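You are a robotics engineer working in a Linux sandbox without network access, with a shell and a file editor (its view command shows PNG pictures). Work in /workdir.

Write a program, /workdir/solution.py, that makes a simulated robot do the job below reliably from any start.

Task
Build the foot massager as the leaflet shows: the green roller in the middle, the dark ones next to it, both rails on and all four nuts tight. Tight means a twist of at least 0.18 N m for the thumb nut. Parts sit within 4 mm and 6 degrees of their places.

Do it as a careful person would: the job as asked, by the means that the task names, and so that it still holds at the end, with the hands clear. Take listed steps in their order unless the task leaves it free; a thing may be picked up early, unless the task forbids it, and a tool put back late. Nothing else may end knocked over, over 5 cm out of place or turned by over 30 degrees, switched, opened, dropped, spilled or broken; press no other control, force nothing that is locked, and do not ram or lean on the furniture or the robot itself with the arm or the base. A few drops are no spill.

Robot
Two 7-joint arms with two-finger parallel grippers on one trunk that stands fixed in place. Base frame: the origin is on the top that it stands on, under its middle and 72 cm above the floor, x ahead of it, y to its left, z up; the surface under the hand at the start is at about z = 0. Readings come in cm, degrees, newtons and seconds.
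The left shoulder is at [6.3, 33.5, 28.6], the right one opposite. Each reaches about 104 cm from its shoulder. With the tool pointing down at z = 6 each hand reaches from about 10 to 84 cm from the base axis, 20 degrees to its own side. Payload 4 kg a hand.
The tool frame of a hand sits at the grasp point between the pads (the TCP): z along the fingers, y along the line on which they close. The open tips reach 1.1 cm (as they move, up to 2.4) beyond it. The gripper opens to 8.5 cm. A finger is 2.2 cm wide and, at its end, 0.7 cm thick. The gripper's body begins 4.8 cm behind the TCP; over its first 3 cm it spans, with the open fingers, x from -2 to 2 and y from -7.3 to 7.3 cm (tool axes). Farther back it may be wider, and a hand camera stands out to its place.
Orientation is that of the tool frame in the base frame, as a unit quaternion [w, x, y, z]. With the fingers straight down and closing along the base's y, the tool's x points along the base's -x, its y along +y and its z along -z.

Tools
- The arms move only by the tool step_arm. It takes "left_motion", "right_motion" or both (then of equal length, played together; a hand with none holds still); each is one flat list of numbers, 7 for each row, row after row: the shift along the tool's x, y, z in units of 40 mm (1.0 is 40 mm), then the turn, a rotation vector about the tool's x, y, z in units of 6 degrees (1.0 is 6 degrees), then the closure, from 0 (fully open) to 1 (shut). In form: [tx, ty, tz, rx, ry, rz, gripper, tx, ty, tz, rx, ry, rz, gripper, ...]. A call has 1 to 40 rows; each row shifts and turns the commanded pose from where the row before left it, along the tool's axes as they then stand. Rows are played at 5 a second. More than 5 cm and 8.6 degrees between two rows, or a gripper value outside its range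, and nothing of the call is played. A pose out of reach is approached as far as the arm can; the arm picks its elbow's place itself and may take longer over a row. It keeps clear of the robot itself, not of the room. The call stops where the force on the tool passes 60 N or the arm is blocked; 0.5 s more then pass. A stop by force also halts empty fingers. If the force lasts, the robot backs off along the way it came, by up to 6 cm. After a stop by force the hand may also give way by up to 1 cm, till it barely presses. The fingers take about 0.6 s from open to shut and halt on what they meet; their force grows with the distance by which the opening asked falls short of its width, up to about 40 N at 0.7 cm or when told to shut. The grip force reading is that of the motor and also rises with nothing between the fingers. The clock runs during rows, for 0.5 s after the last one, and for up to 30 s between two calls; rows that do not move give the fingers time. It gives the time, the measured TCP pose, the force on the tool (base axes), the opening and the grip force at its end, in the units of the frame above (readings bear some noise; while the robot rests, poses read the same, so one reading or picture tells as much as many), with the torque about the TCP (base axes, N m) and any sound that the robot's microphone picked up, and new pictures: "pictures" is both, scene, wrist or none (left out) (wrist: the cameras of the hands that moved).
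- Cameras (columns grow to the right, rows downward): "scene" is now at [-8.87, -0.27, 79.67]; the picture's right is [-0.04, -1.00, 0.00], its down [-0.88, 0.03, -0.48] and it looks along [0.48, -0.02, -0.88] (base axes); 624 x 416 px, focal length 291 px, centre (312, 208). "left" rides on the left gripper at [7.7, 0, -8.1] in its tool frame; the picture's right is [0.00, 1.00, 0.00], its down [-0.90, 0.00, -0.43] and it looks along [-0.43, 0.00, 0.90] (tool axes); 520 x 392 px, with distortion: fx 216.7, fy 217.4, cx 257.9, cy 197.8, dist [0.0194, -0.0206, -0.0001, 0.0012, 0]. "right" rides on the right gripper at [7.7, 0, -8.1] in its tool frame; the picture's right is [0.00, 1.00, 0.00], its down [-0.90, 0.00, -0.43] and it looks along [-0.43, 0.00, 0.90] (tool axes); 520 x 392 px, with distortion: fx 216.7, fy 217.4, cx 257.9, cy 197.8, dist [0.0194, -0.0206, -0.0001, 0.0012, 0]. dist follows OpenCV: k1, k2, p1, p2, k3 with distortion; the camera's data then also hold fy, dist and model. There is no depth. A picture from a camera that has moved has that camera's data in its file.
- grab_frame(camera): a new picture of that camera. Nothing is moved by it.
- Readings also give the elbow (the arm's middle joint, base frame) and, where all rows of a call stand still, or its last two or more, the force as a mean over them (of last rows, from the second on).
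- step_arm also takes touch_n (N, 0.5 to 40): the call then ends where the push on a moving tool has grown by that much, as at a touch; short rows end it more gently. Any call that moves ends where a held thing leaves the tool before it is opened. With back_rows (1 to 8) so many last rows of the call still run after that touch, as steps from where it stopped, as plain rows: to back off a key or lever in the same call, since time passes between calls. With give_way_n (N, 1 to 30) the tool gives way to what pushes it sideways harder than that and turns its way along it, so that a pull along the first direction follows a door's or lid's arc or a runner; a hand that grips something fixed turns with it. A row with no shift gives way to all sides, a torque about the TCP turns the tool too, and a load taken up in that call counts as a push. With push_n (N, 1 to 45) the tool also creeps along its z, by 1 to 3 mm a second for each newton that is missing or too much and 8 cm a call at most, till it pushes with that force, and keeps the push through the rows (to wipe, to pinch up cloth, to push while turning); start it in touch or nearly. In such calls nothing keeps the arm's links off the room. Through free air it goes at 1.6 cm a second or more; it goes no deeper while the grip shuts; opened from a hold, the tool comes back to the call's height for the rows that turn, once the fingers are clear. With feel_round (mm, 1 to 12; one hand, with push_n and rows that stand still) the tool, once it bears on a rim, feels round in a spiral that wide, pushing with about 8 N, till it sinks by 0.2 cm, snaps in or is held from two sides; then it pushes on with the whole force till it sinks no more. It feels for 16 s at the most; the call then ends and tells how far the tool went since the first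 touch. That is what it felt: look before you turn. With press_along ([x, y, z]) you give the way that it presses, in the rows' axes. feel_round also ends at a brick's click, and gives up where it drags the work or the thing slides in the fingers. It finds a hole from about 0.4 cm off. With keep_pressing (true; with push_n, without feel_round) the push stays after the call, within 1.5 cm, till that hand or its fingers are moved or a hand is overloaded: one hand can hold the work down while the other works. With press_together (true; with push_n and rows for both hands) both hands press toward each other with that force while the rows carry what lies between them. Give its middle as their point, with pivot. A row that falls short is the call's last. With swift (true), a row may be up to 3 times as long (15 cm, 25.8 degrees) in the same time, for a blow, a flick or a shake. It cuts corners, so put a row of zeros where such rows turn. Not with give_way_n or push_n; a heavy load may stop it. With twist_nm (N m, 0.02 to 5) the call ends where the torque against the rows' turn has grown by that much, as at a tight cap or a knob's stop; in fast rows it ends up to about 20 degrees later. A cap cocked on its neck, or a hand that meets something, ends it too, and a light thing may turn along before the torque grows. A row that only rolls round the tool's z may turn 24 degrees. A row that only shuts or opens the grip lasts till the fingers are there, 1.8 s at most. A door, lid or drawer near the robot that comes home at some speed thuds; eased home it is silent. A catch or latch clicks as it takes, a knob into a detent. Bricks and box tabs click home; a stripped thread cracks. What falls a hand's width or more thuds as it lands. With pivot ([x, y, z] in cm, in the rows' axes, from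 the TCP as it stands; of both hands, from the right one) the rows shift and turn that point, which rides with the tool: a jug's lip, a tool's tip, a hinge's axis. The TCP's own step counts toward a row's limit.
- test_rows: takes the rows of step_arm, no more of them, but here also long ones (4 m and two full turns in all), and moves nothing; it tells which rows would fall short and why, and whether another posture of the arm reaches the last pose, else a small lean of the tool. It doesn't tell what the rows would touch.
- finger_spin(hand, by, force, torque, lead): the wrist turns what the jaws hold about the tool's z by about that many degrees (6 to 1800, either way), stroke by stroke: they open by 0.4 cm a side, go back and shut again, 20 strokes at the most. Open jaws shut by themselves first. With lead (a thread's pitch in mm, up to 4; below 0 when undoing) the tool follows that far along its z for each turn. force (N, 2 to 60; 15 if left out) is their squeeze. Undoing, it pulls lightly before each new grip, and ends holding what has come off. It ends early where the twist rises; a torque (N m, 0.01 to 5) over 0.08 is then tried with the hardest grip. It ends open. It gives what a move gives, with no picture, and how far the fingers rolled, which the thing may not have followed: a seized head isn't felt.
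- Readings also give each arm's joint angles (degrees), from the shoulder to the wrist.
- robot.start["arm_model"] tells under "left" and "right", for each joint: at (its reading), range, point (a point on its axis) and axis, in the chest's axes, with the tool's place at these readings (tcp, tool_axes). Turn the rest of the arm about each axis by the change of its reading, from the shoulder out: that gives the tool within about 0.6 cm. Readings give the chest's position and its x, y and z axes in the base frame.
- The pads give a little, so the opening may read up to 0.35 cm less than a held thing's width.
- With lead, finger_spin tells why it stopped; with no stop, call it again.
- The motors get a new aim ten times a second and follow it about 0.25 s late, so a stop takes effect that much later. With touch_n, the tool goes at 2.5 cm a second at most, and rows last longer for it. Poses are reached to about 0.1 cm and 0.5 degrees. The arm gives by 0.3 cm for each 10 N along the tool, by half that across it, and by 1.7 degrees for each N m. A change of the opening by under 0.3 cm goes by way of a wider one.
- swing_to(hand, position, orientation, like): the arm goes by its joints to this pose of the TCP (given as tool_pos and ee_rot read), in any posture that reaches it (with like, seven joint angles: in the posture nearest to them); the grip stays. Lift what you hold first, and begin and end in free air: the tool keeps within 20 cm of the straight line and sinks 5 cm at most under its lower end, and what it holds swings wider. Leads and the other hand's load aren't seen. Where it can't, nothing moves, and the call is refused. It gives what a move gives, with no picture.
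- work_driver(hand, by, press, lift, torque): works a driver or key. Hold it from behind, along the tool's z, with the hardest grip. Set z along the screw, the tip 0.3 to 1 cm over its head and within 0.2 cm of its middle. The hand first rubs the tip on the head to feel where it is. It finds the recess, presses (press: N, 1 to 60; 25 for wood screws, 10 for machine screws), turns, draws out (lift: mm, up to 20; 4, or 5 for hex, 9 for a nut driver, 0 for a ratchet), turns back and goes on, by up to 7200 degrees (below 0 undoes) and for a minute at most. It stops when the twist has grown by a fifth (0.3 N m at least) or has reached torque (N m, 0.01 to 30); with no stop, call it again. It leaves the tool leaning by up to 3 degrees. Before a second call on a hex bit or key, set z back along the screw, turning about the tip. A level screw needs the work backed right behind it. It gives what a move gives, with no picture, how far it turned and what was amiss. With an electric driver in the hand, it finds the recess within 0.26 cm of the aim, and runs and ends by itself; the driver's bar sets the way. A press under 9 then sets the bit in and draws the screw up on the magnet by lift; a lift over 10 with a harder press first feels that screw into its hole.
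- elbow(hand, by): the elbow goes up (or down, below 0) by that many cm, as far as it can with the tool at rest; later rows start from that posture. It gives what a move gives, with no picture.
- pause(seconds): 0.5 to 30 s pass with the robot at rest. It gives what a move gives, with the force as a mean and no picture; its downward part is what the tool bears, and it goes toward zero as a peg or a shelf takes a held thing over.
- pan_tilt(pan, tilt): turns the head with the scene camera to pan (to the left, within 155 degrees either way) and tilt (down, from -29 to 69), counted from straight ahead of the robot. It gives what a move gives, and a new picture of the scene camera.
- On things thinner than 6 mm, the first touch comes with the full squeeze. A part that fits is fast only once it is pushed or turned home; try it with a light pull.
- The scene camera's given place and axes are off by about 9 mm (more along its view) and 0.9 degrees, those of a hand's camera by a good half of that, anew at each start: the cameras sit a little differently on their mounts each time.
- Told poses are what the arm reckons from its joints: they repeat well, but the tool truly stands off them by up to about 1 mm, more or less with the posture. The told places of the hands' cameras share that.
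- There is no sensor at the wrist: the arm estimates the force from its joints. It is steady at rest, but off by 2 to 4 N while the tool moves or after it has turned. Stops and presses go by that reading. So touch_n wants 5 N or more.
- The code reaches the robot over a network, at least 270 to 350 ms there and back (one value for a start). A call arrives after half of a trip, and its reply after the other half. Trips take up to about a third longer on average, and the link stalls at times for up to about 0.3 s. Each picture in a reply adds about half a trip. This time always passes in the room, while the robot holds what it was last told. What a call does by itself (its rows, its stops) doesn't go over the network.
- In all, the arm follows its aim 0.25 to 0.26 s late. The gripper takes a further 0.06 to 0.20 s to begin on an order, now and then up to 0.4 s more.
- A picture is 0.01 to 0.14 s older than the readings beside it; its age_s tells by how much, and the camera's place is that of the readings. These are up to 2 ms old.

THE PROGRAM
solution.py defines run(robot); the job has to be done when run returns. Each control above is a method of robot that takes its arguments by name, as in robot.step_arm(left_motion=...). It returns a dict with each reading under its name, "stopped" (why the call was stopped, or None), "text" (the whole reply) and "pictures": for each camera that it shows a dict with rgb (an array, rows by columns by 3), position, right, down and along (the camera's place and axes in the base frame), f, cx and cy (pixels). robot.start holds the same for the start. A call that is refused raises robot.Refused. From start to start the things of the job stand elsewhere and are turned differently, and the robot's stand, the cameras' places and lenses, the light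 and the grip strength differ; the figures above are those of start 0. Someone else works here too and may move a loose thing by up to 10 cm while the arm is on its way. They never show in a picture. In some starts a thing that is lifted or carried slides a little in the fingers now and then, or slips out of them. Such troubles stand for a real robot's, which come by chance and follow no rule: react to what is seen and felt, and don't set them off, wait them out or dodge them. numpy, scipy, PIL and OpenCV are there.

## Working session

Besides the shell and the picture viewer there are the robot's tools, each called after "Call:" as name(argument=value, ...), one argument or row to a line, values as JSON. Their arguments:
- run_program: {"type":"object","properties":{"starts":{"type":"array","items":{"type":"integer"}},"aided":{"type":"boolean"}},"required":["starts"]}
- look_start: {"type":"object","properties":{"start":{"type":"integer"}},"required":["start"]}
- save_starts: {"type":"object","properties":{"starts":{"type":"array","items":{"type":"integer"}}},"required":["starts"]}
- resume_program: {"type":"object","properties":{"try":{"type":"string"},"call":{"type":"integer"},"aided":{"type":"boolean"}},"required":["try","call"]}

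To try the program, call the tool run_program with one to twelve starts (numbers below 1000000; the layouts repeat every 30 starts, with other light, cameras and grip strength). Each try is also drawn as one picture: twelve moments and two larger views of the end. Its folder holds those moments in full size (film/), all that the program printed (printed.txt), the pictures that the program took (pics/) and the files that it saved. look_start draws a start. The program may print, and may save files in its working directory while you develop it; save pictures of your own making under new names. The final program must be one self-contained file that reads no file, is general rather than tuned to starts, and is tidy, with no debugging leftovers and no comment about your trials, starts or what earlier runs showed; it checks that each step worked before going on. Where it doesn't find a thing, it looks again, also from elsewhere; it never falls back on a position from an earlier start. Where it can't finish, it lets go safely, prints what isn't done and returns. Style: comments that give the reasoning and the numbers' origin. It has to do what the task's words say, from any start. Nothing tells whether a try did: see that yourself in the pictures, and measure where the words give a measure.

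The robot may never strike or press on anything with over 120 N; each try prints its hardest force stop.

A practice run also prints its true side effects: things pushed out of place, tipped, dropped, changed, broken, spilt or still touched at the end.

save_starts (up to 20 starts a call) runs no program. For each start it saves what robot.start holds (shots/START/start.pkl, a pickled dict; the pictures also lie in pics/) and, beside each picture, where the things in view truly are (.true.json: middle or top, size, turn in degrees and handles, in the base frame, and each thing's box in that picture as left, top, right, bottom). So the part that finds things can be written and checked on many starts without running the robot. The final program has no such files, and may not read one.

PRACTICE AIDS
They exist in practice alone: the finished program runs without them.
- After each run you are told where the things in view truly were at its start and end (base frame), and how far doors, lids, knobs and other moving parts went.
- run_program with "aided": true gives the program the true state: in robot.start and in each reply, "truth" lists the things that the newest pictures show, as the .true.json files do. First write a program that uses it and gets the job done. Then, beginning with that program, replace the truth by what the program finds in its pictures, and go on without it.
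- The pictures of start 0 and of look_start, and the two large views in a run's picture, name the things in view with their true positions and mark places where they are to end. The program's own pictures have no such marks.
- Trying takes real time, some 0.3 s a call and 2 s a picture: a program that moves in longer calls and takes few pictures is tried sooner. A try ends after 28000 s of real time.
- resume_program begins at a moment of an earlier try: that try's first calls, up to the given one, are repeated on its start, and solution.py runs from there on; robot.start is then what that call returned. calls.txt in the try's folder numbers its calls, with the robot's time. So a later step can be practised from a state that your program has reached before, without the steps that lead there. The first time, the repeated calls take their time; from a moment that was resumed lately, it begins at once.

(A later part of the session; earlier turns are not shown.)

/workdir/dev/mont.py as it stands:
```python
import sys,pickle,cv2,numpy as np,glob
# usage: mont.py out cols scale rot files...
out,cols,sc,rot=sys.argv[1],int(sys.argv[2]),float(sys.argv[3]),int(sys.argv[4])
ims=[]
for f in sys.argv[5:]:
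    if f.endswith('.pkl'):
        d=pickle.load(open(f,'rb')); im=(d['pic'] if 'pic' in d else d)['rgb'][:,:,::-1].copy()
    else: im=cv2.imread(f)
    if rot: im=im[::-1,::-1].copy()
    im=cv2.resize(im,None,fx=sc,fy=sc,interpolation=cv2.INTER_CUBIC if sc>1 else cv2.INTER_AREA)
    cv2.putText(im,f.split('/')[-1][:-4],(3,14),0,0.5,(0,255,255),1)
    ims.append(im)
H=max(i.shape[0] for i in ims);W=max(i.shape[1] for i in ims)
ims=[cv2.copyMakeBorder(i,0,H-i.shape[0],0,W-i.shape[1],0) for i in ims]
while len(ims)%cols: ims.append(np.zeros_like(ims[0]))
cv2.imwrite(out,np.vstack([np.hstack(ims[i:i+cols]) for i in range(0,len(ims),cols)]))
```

```bash
cd /workdir; R=runs/005_start0; cut -c1-170 $R/printed.txt | head -45; python3 dev/mont.py v/a.png 4 0.9 1 $R/f{00,01,02,03,04,05,06,07,08,09,10,11,12,13,14,15}.pkl;  python3 dev/mont.py v/b.png 3 1.1 1 $R/f1[67].pkl $R/t*.pkl; python3 dev/mont.py v/c.png 4 0.9 1 $R/g*.pkl
```

```text
right go [40 -5 22] err [-0.1  -0.07 -0.03] [-0.11 -0.11  0.  ] F [1.6, 1.3, 0.8] w 8.51 0.1 t 1.3 None [20.5, 25.1, -27.2, 94.4, 12.7, 63.6, 128.8]
right go [34  3 20] err [0.13 0.07 0.14] [ 0.   -0.11  0.  ] F [1.8, 0.4, 1.6] w 8.51 0.1 t 3.5 None [33.3, 28.7, -28.0, 92.8, 14.8, 62.1, 114.7]
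right go [34  3 20] err [ 0.01 -0.01  0.  ] [-0.11  0.04 -0.28] F [0.9, -1.1, 0.6] w 8.51 0.0 t 7.5 None [40.1, 27.1, -17.4, 93.3, 8.9, 61.1, 74.7]
right go [34  3 20] err [-0.01  0.02 -0.02] [-0.    0.32 -0.08] F [1.0, -2.4, 1.9] w 8.51 0.1 t 11.4 None [47.9, 26.1, -5.8, 93.5, 2.7, 60.7, 35.5]
right go [34  3 20] err [-0.01  0.02 -0.05] [0.11 0.04 0.03] F [1.3, -0.8, 3.9] w 8.51 0.0 t 15.3 None [54.8, 25.7, 4.2, 94.1, -2.2, 60.2, -4.9]
right go [34  3 20] err [-0.13  0.01 -0.08] [-0.11 -0.   -0.34] F [1.1, -1.5, 3.2] w 8.51 0.0 t 20.0 None [63.3, 26.0, 16.3, 94.4, -8.0, 60.8, -45.0]
right go [34  3 20] err [0.09 0.   0.05] [ 0.11 -0.04 -0.03] F [-0.9, -2.6, 3.1] w 8.51 0.0 t 23.9 None [69.8, 26.8, 26.4, 94.6, -13.2, 61.7, -84.6]
right go [34  3 20] err [-0.11  0.   -0.06] [ 0.16 -0.16 -0.16] F [0.7, -1.9, 2.1] w 8.51 0.0 t 27.9 None [78.0, 28.5, 38.6, 95.4, -19.5, 62.7, -123.8]
right go [29  3 11] err [0.11 0.06 0.15] [-0.01  0.16 -0.44] F [1.8, -0.7, 1.8] w 8.51 0.0 t 32.0 None [80.0, 33.0, 33.4, 107.1, -24.3, 47.3, -120.4]
right go [43  3 11] err [-0.06  0.06 -0.02] [-0.09  0.24  0.21] F [0.7, -2.9, 1.6] w 8.51 0.0 t 35.6 None [62.9, 42.1, 31.7, 88.8, -25.0, 56.6, -109.6]
right go [36  3 12] err [ 0.01 -0.03 -0.06] [0.15 0.07 0.14] F [0.1, -2.9, 2.9] w 8.51 0.0 t 39.6 None [63.4, 34.2, 20.2, 98.5, -14.8, 49.8, -77.6]
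right go [36  3 12] err [ 0.04 -0.03  0.06] [-0.11 -0.    0.01] F [0.9, -2.9, 2.6] w 8.51 0.1 t 41.7 None [55.2, 33.4, 7.9, 97.9, -5.6, 49.2, -41.0]
right go [36 -5 11] err [ 0.05 -0.06 -0.06] [0.11 0.   0.24] F [0.8, -2.9, 2.1] w 8.51 0.0 t 45.0 None [48.0, 28.7, 7.4, 110.2, -5.4, 41.4, -33.2]
right go [29  3 11] err [0.   0.03 0.14] [ 0.25 -0.27  0.03] F [0.6, -3.4, 2.5] w 8.51 0.0 t 48.9 None [54.9, 30.2, -3.5, 106.7, 2.7, 42.8, -10.9]
right go [29  3 11] err [ 0.02  0.03 -0.05] [ 0.16  0.01 -0.03] F [0.8, -0.8, 2.5] w 8.51 0.0 t 51.0 None [45.8, 31.6, -16.3, 106.3, 12.2, 43.6, 25.3]
right go [43  3 11] err [-0.08 -0.03 -0.03] [-0.25  0.07 -0.11] F [0.0, -3.7, 2.3] w 8.51 0.0 t 55.2 None [34.6, 40.8, -16.0, 87.6, 13.1, 53.6, 39.1]
right go [36 11 11] err [-0.03 -0.02  0.02] [ 0.17 -0.19 -0.11] F [1.3, 0.3, 2.1] w 8.51 0.0 t 59.9 None [40.0, 44.4, -27.5, 84.0, 22.7, 57.0, 65.7]
right go [36 11 11] err [ 0.02 -0.01  0.04] [0.11 0.12 0.01] F [2.0, 0.0, 1.9] w 8.51 0.1 t 61.9 None [34.1, 47.7, -39.0, 83.4, 32.2, 60.3, 104.1]
right go [36  3 11] err [ 0.01  0.07 -0.07] [-0.11 -0.    0.36] F [2.3, 1.6, 0.7] w 8.51 0.1 t 65.8 None [25.6, 41.3, -39.4, 97.1, 31.5, 53.3, 106.8]
right go [36 -5 11] err [-0.02 -0.06  0.05] [0.   0.   0.36] F [2.4, 1.5, 1.2] w 8.51 0.0 t 69.1 None [14.7, 35.6, -41.2, 108.8, 31.5, 47.4, 111.6]
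right go [26  3 10] err [ 0.   -0.06  0.09] [-0.19  0.42 -0.25] F [1.8, 2.1, 1.0] w 8.51 0.1 t 73.8 None [81.1, 30.1, -1.2, 122.9, 58.0, 35.5, 50.8]
right go [26 -5  8] err [ 0.03 -0.03 -0.1 ] [ 0.37 -0.27  0.04] F [0.2, -0.1, 1.6] w 8.51 0.1 t 77.3 None [97.6, 35.5, 10.6, 141.1, 90.6, 34.0, 5.3]
right go [ 25 -10  14] err [0.05 0.05 0.06] [ 0.   -0.34  0.23] F [-0.9, 1.7, 0.8] w 8.51 0.2 t 82.2 None [19.4, 18.0, -38.1, 126.3, 17.6, 40.5, 110.5]
right go [ 28 -20   8] err [-1.21  3.77  2.29] [-0.34  9.71 -0.07] F [0.9, 0.6, 1.7] w 8.51 0.1 t 84.3 None [32.5, 15.4, -24.5, 144.7, 57.7, 22.7, 70.1]
right go [ 27.  -21.    4.5] err [-0.04  0.02 -0.03] [ 0.34 -0.11  0.  ] F [0.1, 0.4, 1.0] w 8.51 0.0 t 87.7 None [4.2, 30.8, -33.2, 142.8, 58.0, 19.1, 90.1]
right go [ 27 -21   5] err [ 0.03 -0.01 -0.01] [-0.1   0.06 -0.  ] F [-0.5, -2.2, 0.6] w 8.51 0.1 t 92.0 None [13.9, 26.9, -20.2, 142.6, 37.6, 15.0, 51.3]
right go [ 27 -21   7] err [ 0.02  0.04 -0.08] [ 0.1   0.06 -0.25] F [1.3, -2.2, 2.5] w 8.51 0.1 t 96.3 None [20.9, 21.5, -10.7, 141.7, 12.8, 17.7, 16.6]
right go [ 30 -21   5] err [ 0.09 -0.13  0.08] [-0.07 -0.35  0.03] F [0.1, -4.7, 1.9] w 8.51 0.2 t 100.8 None [64.0, 41.9, -0.1, 130.3, 49.5, 44.9, 8.7]
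right go [ 36 -30  14] err [ 0.03 -0.02 -0.04] [0.06 0.1  0.25] F [-0.2, -0.3, 1.0] w 8.51 0.1 t 105.3 None [-24.5, 18.4, -36.8, 125.6, 16.7, 40.8, 96.4]
right go [ 34.5 -40.5  12. ] err [-0.07  0.07 -0.05] [ 0.13  0.22 -0.02] F [0.7, -1.2, 2.5] w 8.51 0.1 t 109.6 None [-31.4, 18.0, -20.2, 128.8, 10.6, 35.0, 71.4]
right go [ 34.5 -40.5  12. ] err [ 0.08 -0.04 -0.05] [ 0.32 -0.18 -0.15] F [-0.7, -2.0, 2.0] w 8.51 0.1 t 114.7 None [-13.2, 16.3, 2.7, 129.7, -1.9, 33.8, -4.8]
right go [ 34.5 -40.5   6. ] err [-0.06 -0.02 -0.05] [-0.18  0.27 -0.37] F [1.3, -3.9, 2.9] w 8.51 0.0 t 117.8 None [-12.7, 26.1, 2.6, 133.4, -2.3, 20.8, -5.1]
right go [ 40 -20   9] err [-0.09  0.07  0.04] [ 0.    0.   -0.11] F [-0.1, -3.4, 3.8] w 8.51 0.0 t 121.8 None [20.0, 26.8, -1.1, 119.5, 1.0, 33.7, -21.9]
right go [ 40 -22   9] err [ 0.04 -0.02  0.02] [-0.08 -0.24  0.49] F [0.9, -0.8, 2.2] w 8.51 0.2 t 126.9 None [-1.9, 29.2, -26.6, 120.1, 22.4, 35.3, 50.2]
right go [ 40 -22  18] err [ 0.01  0.   -0.01] [ 0.   -0.16 -0.08] F [-0.7, -0.4, 2.2] w 8.51 0.1 t 130.2 None [-8.1, 19.2, -33.0, 113.1, 13.4, 51.3, 58.0]
right go [ 35 -30  25] err [0.07 0.   0.02] [0.15 0.06 0.44] F [2.0, -0.7, 1.6] w 8.51 0.1 t 134.1 None [-48.2, 5.9, -57.3, 114.5, 5.3, 62.4, 123.9]
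0 8.51 0.0 [35.08, -30.03, 25.01] [-0.003, 0.381, 0.925, 0.001] 136.5
0.2 6.8 0.1 [35.08, -30.03, 25.01] [-0.003, 0.381, 0.925, 0.001] 139.8
0.4 5.11 0.1 [35.08, -30.03, 25.0] [-0.003, 0.381, 0.925, 0.001] 142.9
0.55 3.8 0.0 [35.08, -30.02, 25.0] [-0.003, 0.381, 0.925, 0.001] 146.0
0.7 2.53 0.0 [35.08, -30.03, 25.0] [-0.003, 0.381, 0.925, 0.001] 149.1
0.8 1.73 0.1 [35.08, -30.02, 25.0] [-0.003, 0.381, 0.925, 0.001] 152.2
0.9 0.84 0.1 [35.08, -30.02, 24.99] [-0.003, 0.381, 0.925, 0.001] 155.3
1.0 0.0 28.9 [35.08, -30.02, 24.99] [-0.003, 0.381, 0.925, 0.001] 158.5
left go [30 25 22] err [-0.01  0.02  0.02] [ 0.23 -0.23  0.11] F [1.3, -0.1, -0.3] w 8.51 0.0 t 161.8 None [107.5, 19.1, 110.3, 126.9, -20.2, 61.3, -166.2]
```

View /workdir/v/a.png

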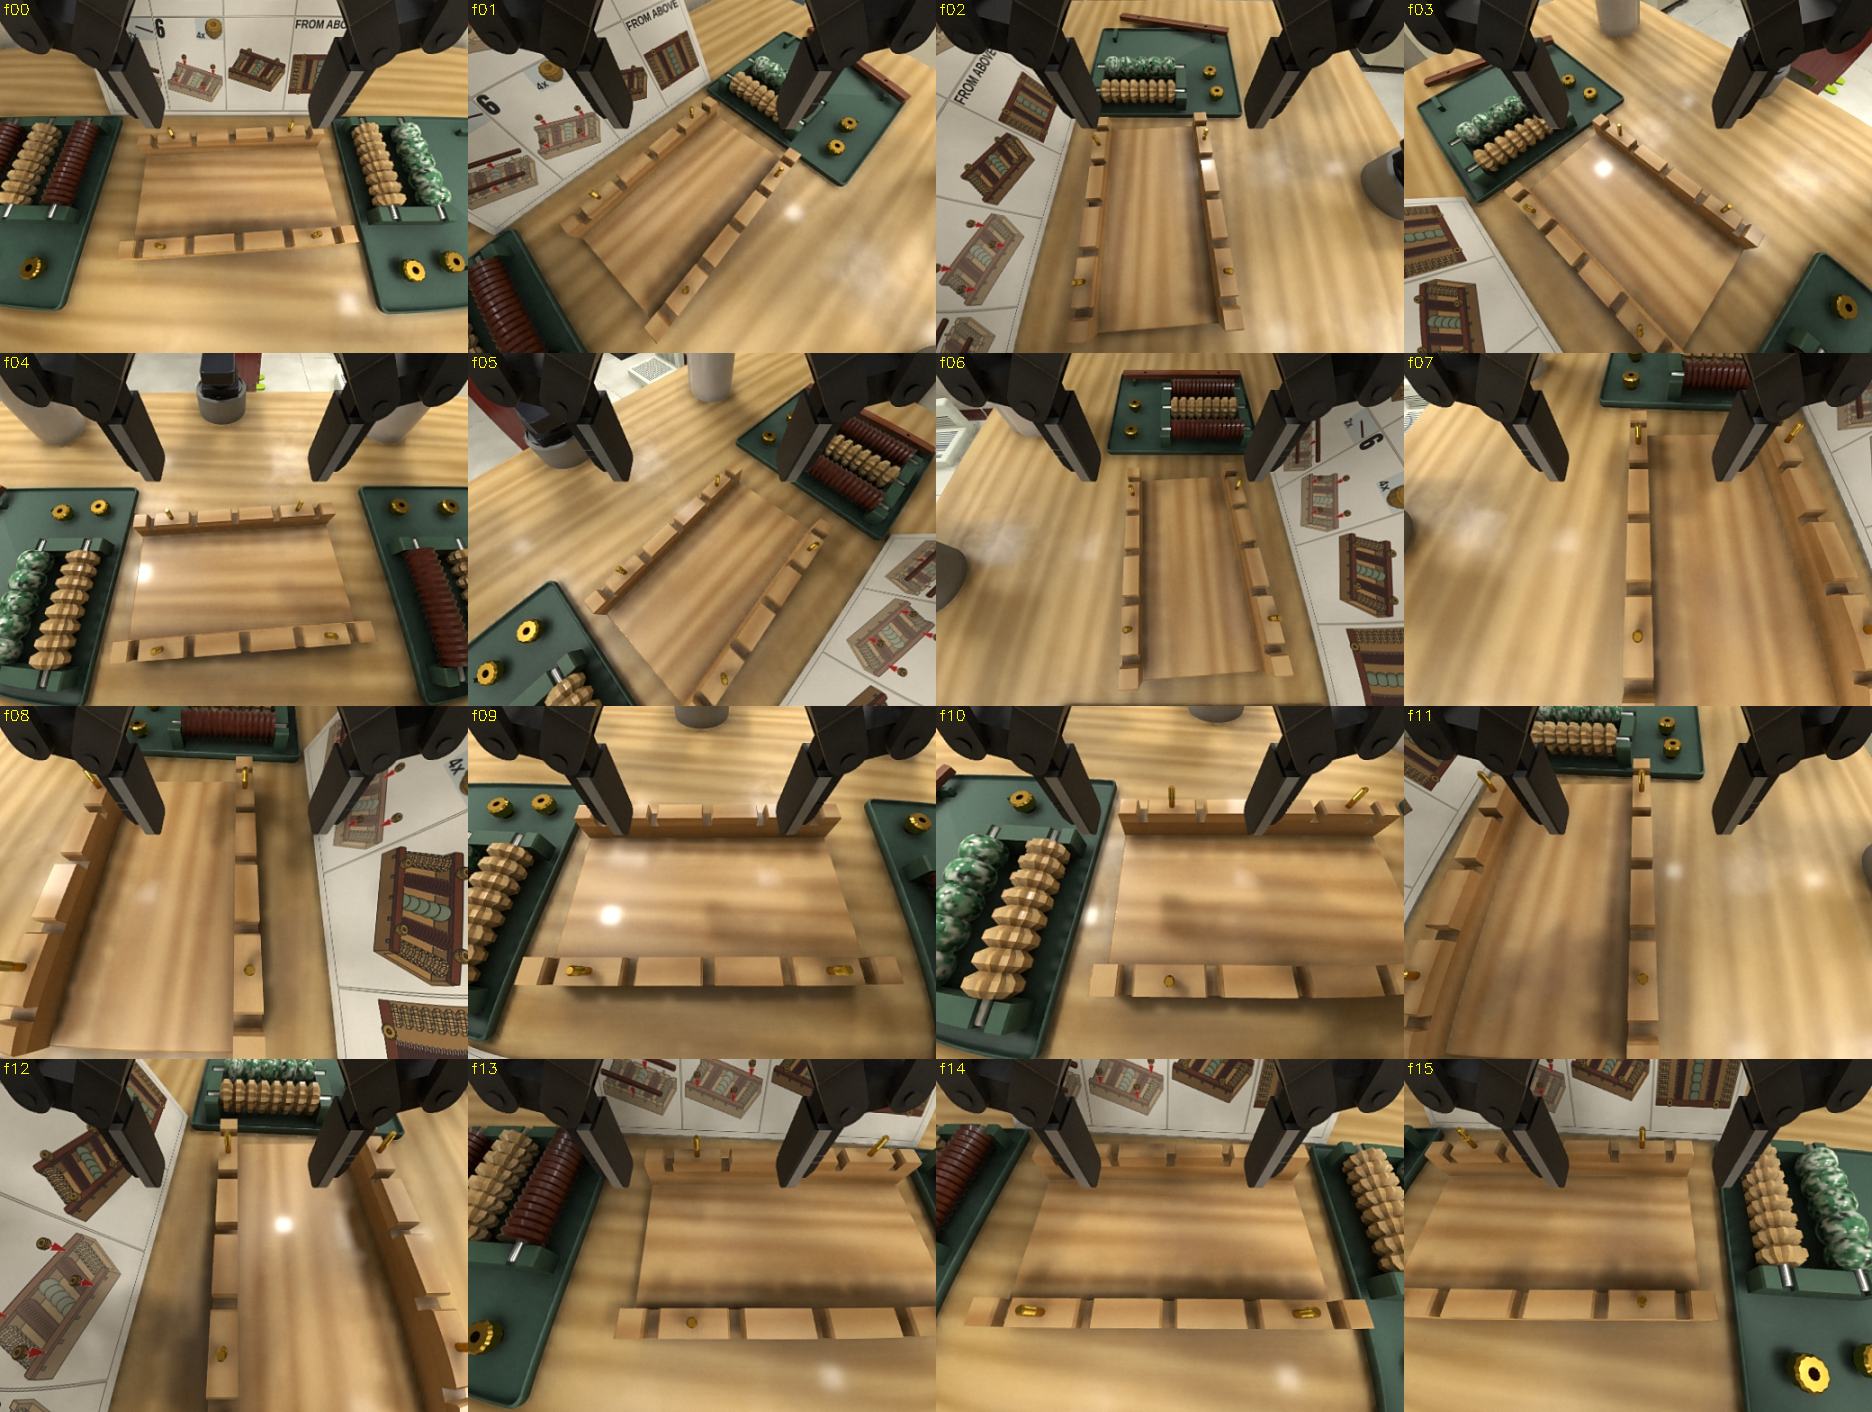

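View /workdir/v/b.png

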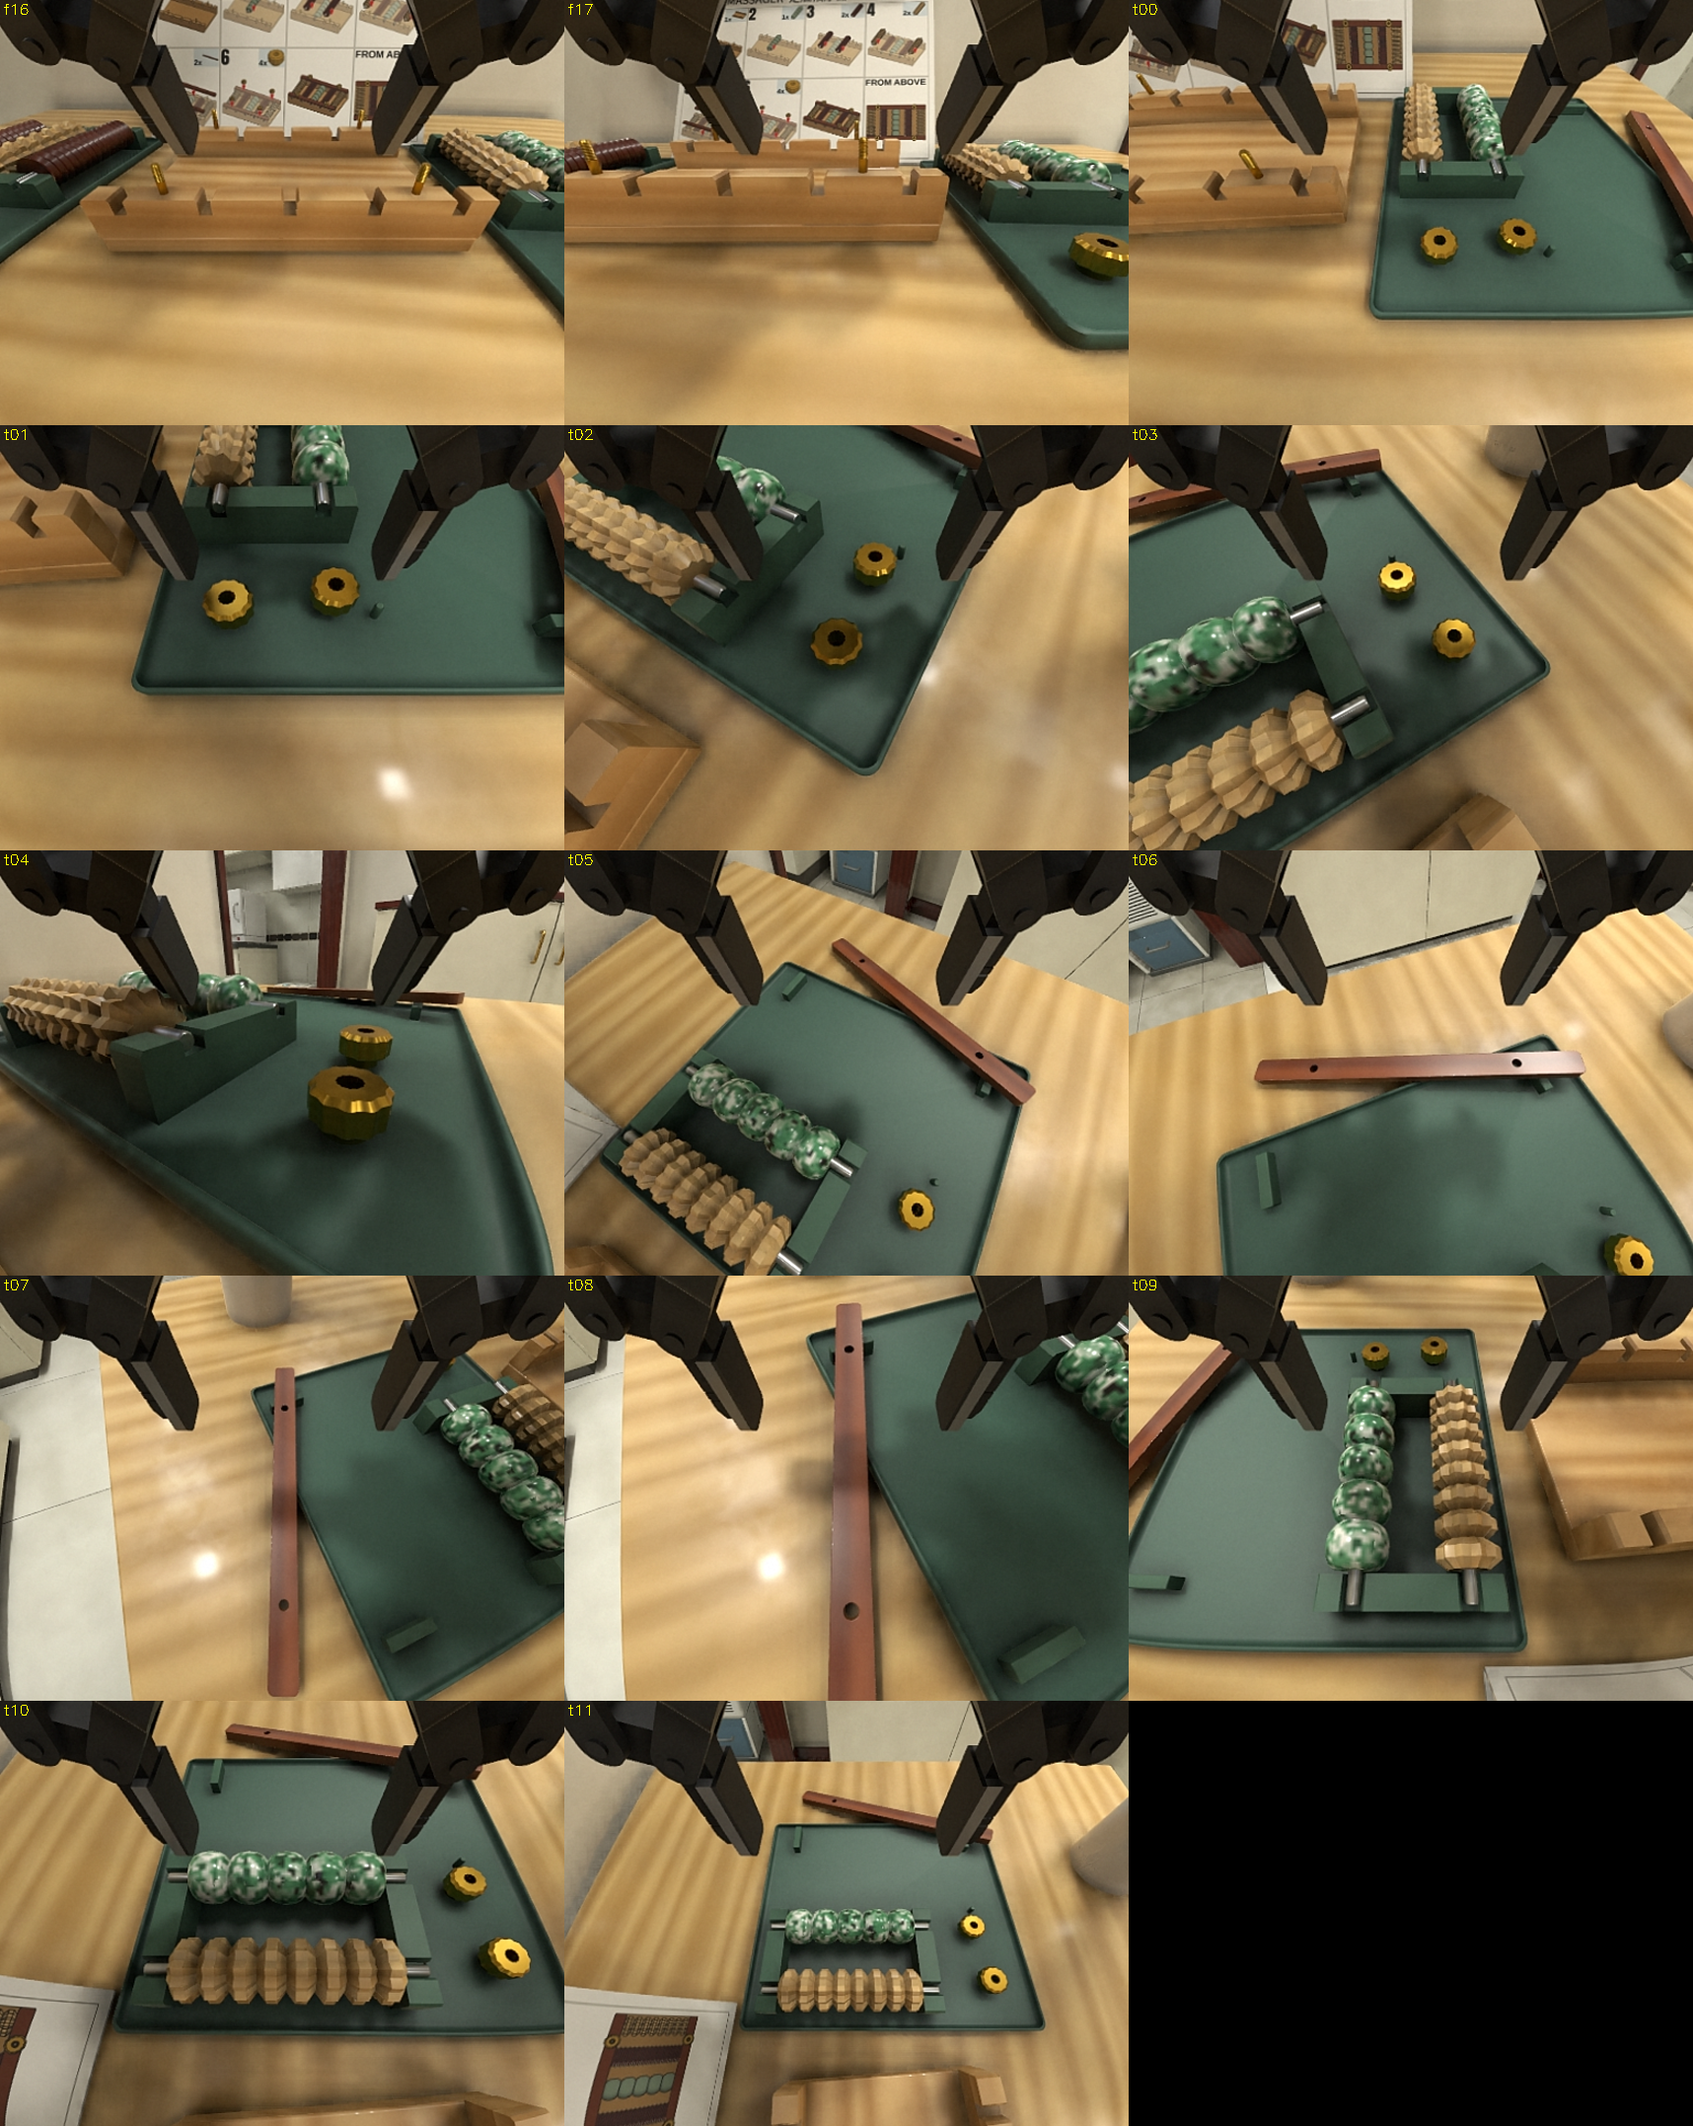

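View /workdir/v/c.png

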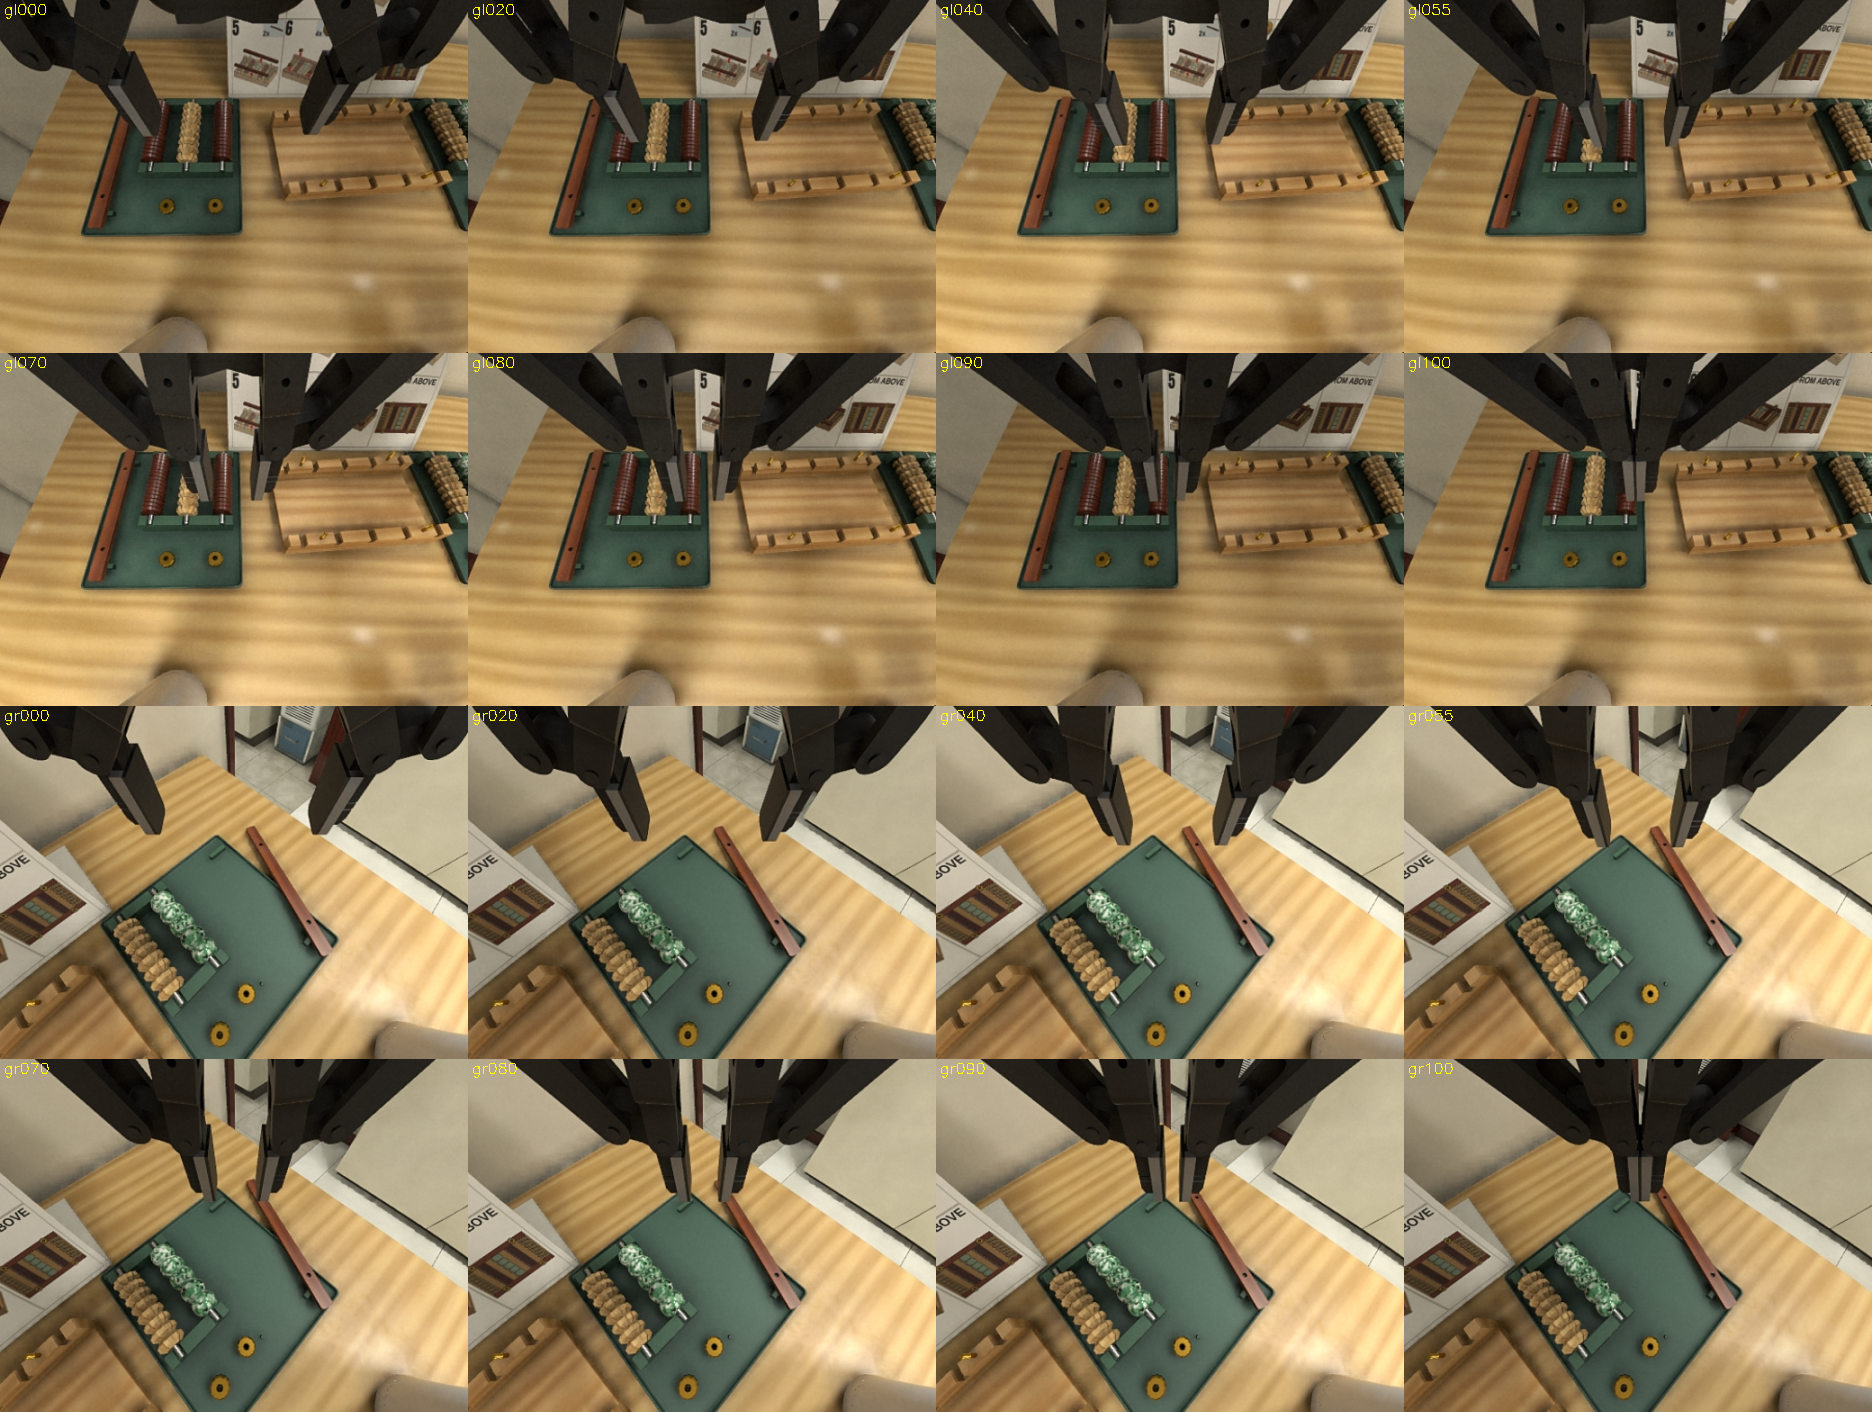

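```bash
cd /workdir; cat > dev/v0.py <<'EOF'
import numpy as np, cv2, pickle, glob
from scipy.spatial.transform import Rotation as Rot
np.set_printoptions(precision=3,suppress=True,linewidth=200)
def rz(a): return Rot.from_euler('z',a,degrees=True).as_matrix()
class V:
    def __init__(s,f):
        d=pickle.load(open(f,'rb')); p=d['pic']; s.name=f; s.d=d
        s.rgb=p['rgb']; s.img=p['rgb'].astype(np.float32)
        s.p0=np.array(p['position']); s.R0=Rot.from_matrix(np.array([p['right'],p['down'],p['along']]).T).as_matrix()
        s.f=np.array([p['f'],p.get('fy',p['f'])]); s.c=np.array([p['cx'],p['cy']]); s.k=np.array(p.get('dist',np.zeros(5)))
        s.set(np.zeros(6))
    def set(s,m):
        s.p=s.p0+s.R0@m[:3]; s.R=s.R0@Rot.from_rotvec(np.radians(m[3:])).as_matrix()
    def proj(s,P):
        C=(P-s.p)@s.R; z=np.maximum(C[...,2],1e-3); x=C[...,0]/z;y=C[...,1]/z; r2=np.minimum(x*x+y*y,3.0)
        k1,k2,p1,p2,k3=s.k; g=1+k1*r2+k2*r2*r2+k3*r2**3
        return np.stack([x*g+2*p1*x*y+p2*(r2+2*x*x), y*g+p1*(r2+2*y*y)+2*p2*x*y],-1)*s.f+s.c
    def rect(s,O,A,B,ra,rb,res):
        a=np.arange(*ra,res);b=np.arange(*rb,res)
        P=O+a[None,:,None]*A+b[:,None,None]*B
        uv=s.proj(P).astype(np.float32)
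        return cv2.remap(s.rgb,uv[...,0],uv[...,1],cv2.INTER_CUBIC)
def grid(im,ra,rb,res):
    im=im[:,:,::-1].copy()
    for a in range(int(np.ceil(ra[0])),int(ra[1])+1):
        x=int(round((a-ra[0])/res)); cv2.line(im,(x,0),(x,8),(255,0,0),1); cv2.putText(im,str(a),(x-5,20),0,0.35,(255,0,0),1)
    for b in range(int(np.ceil(rb[0])),int(rb[1])+1):
        y=int(round((b-rb[0])/res)); cv2.line(im,(0,y),(8,y),(255,0,0),1); cv2.putText(im,str(b),(10,y+3),0,0.35,(255,0,0),1)
    return im
EOF
python3 - <<'EOF'
import sys; sys.path.insert(0,'dev')
from v0 import *
R='runs/005_start0/'
F=rz(-86);O=np.array([36.3,3.3,0])
ims=[]
v=V(R+'f16.pkl'); ims.append(grid(v.rect(O-8.3*F[:,1],F[:,0],-F[:,2],(-15,15),(-8,1),0.02),(-15,15),(-8,1),0.02))
for n in ('f14','f09','f11'):
    v=V(R+n+'.pkl'); rb=(-10,-5) if n!='f09' else (5,10)
    ims.append(grid(v.rect(O+[0,0,4.6],F[:,0],F[:,1],(-15,15),rb,0.02),(-15,15),rb,0.02))
cv2.imwrite('v/a.png',np.vstack(ims))
EOF
```

```text
(no output)
```

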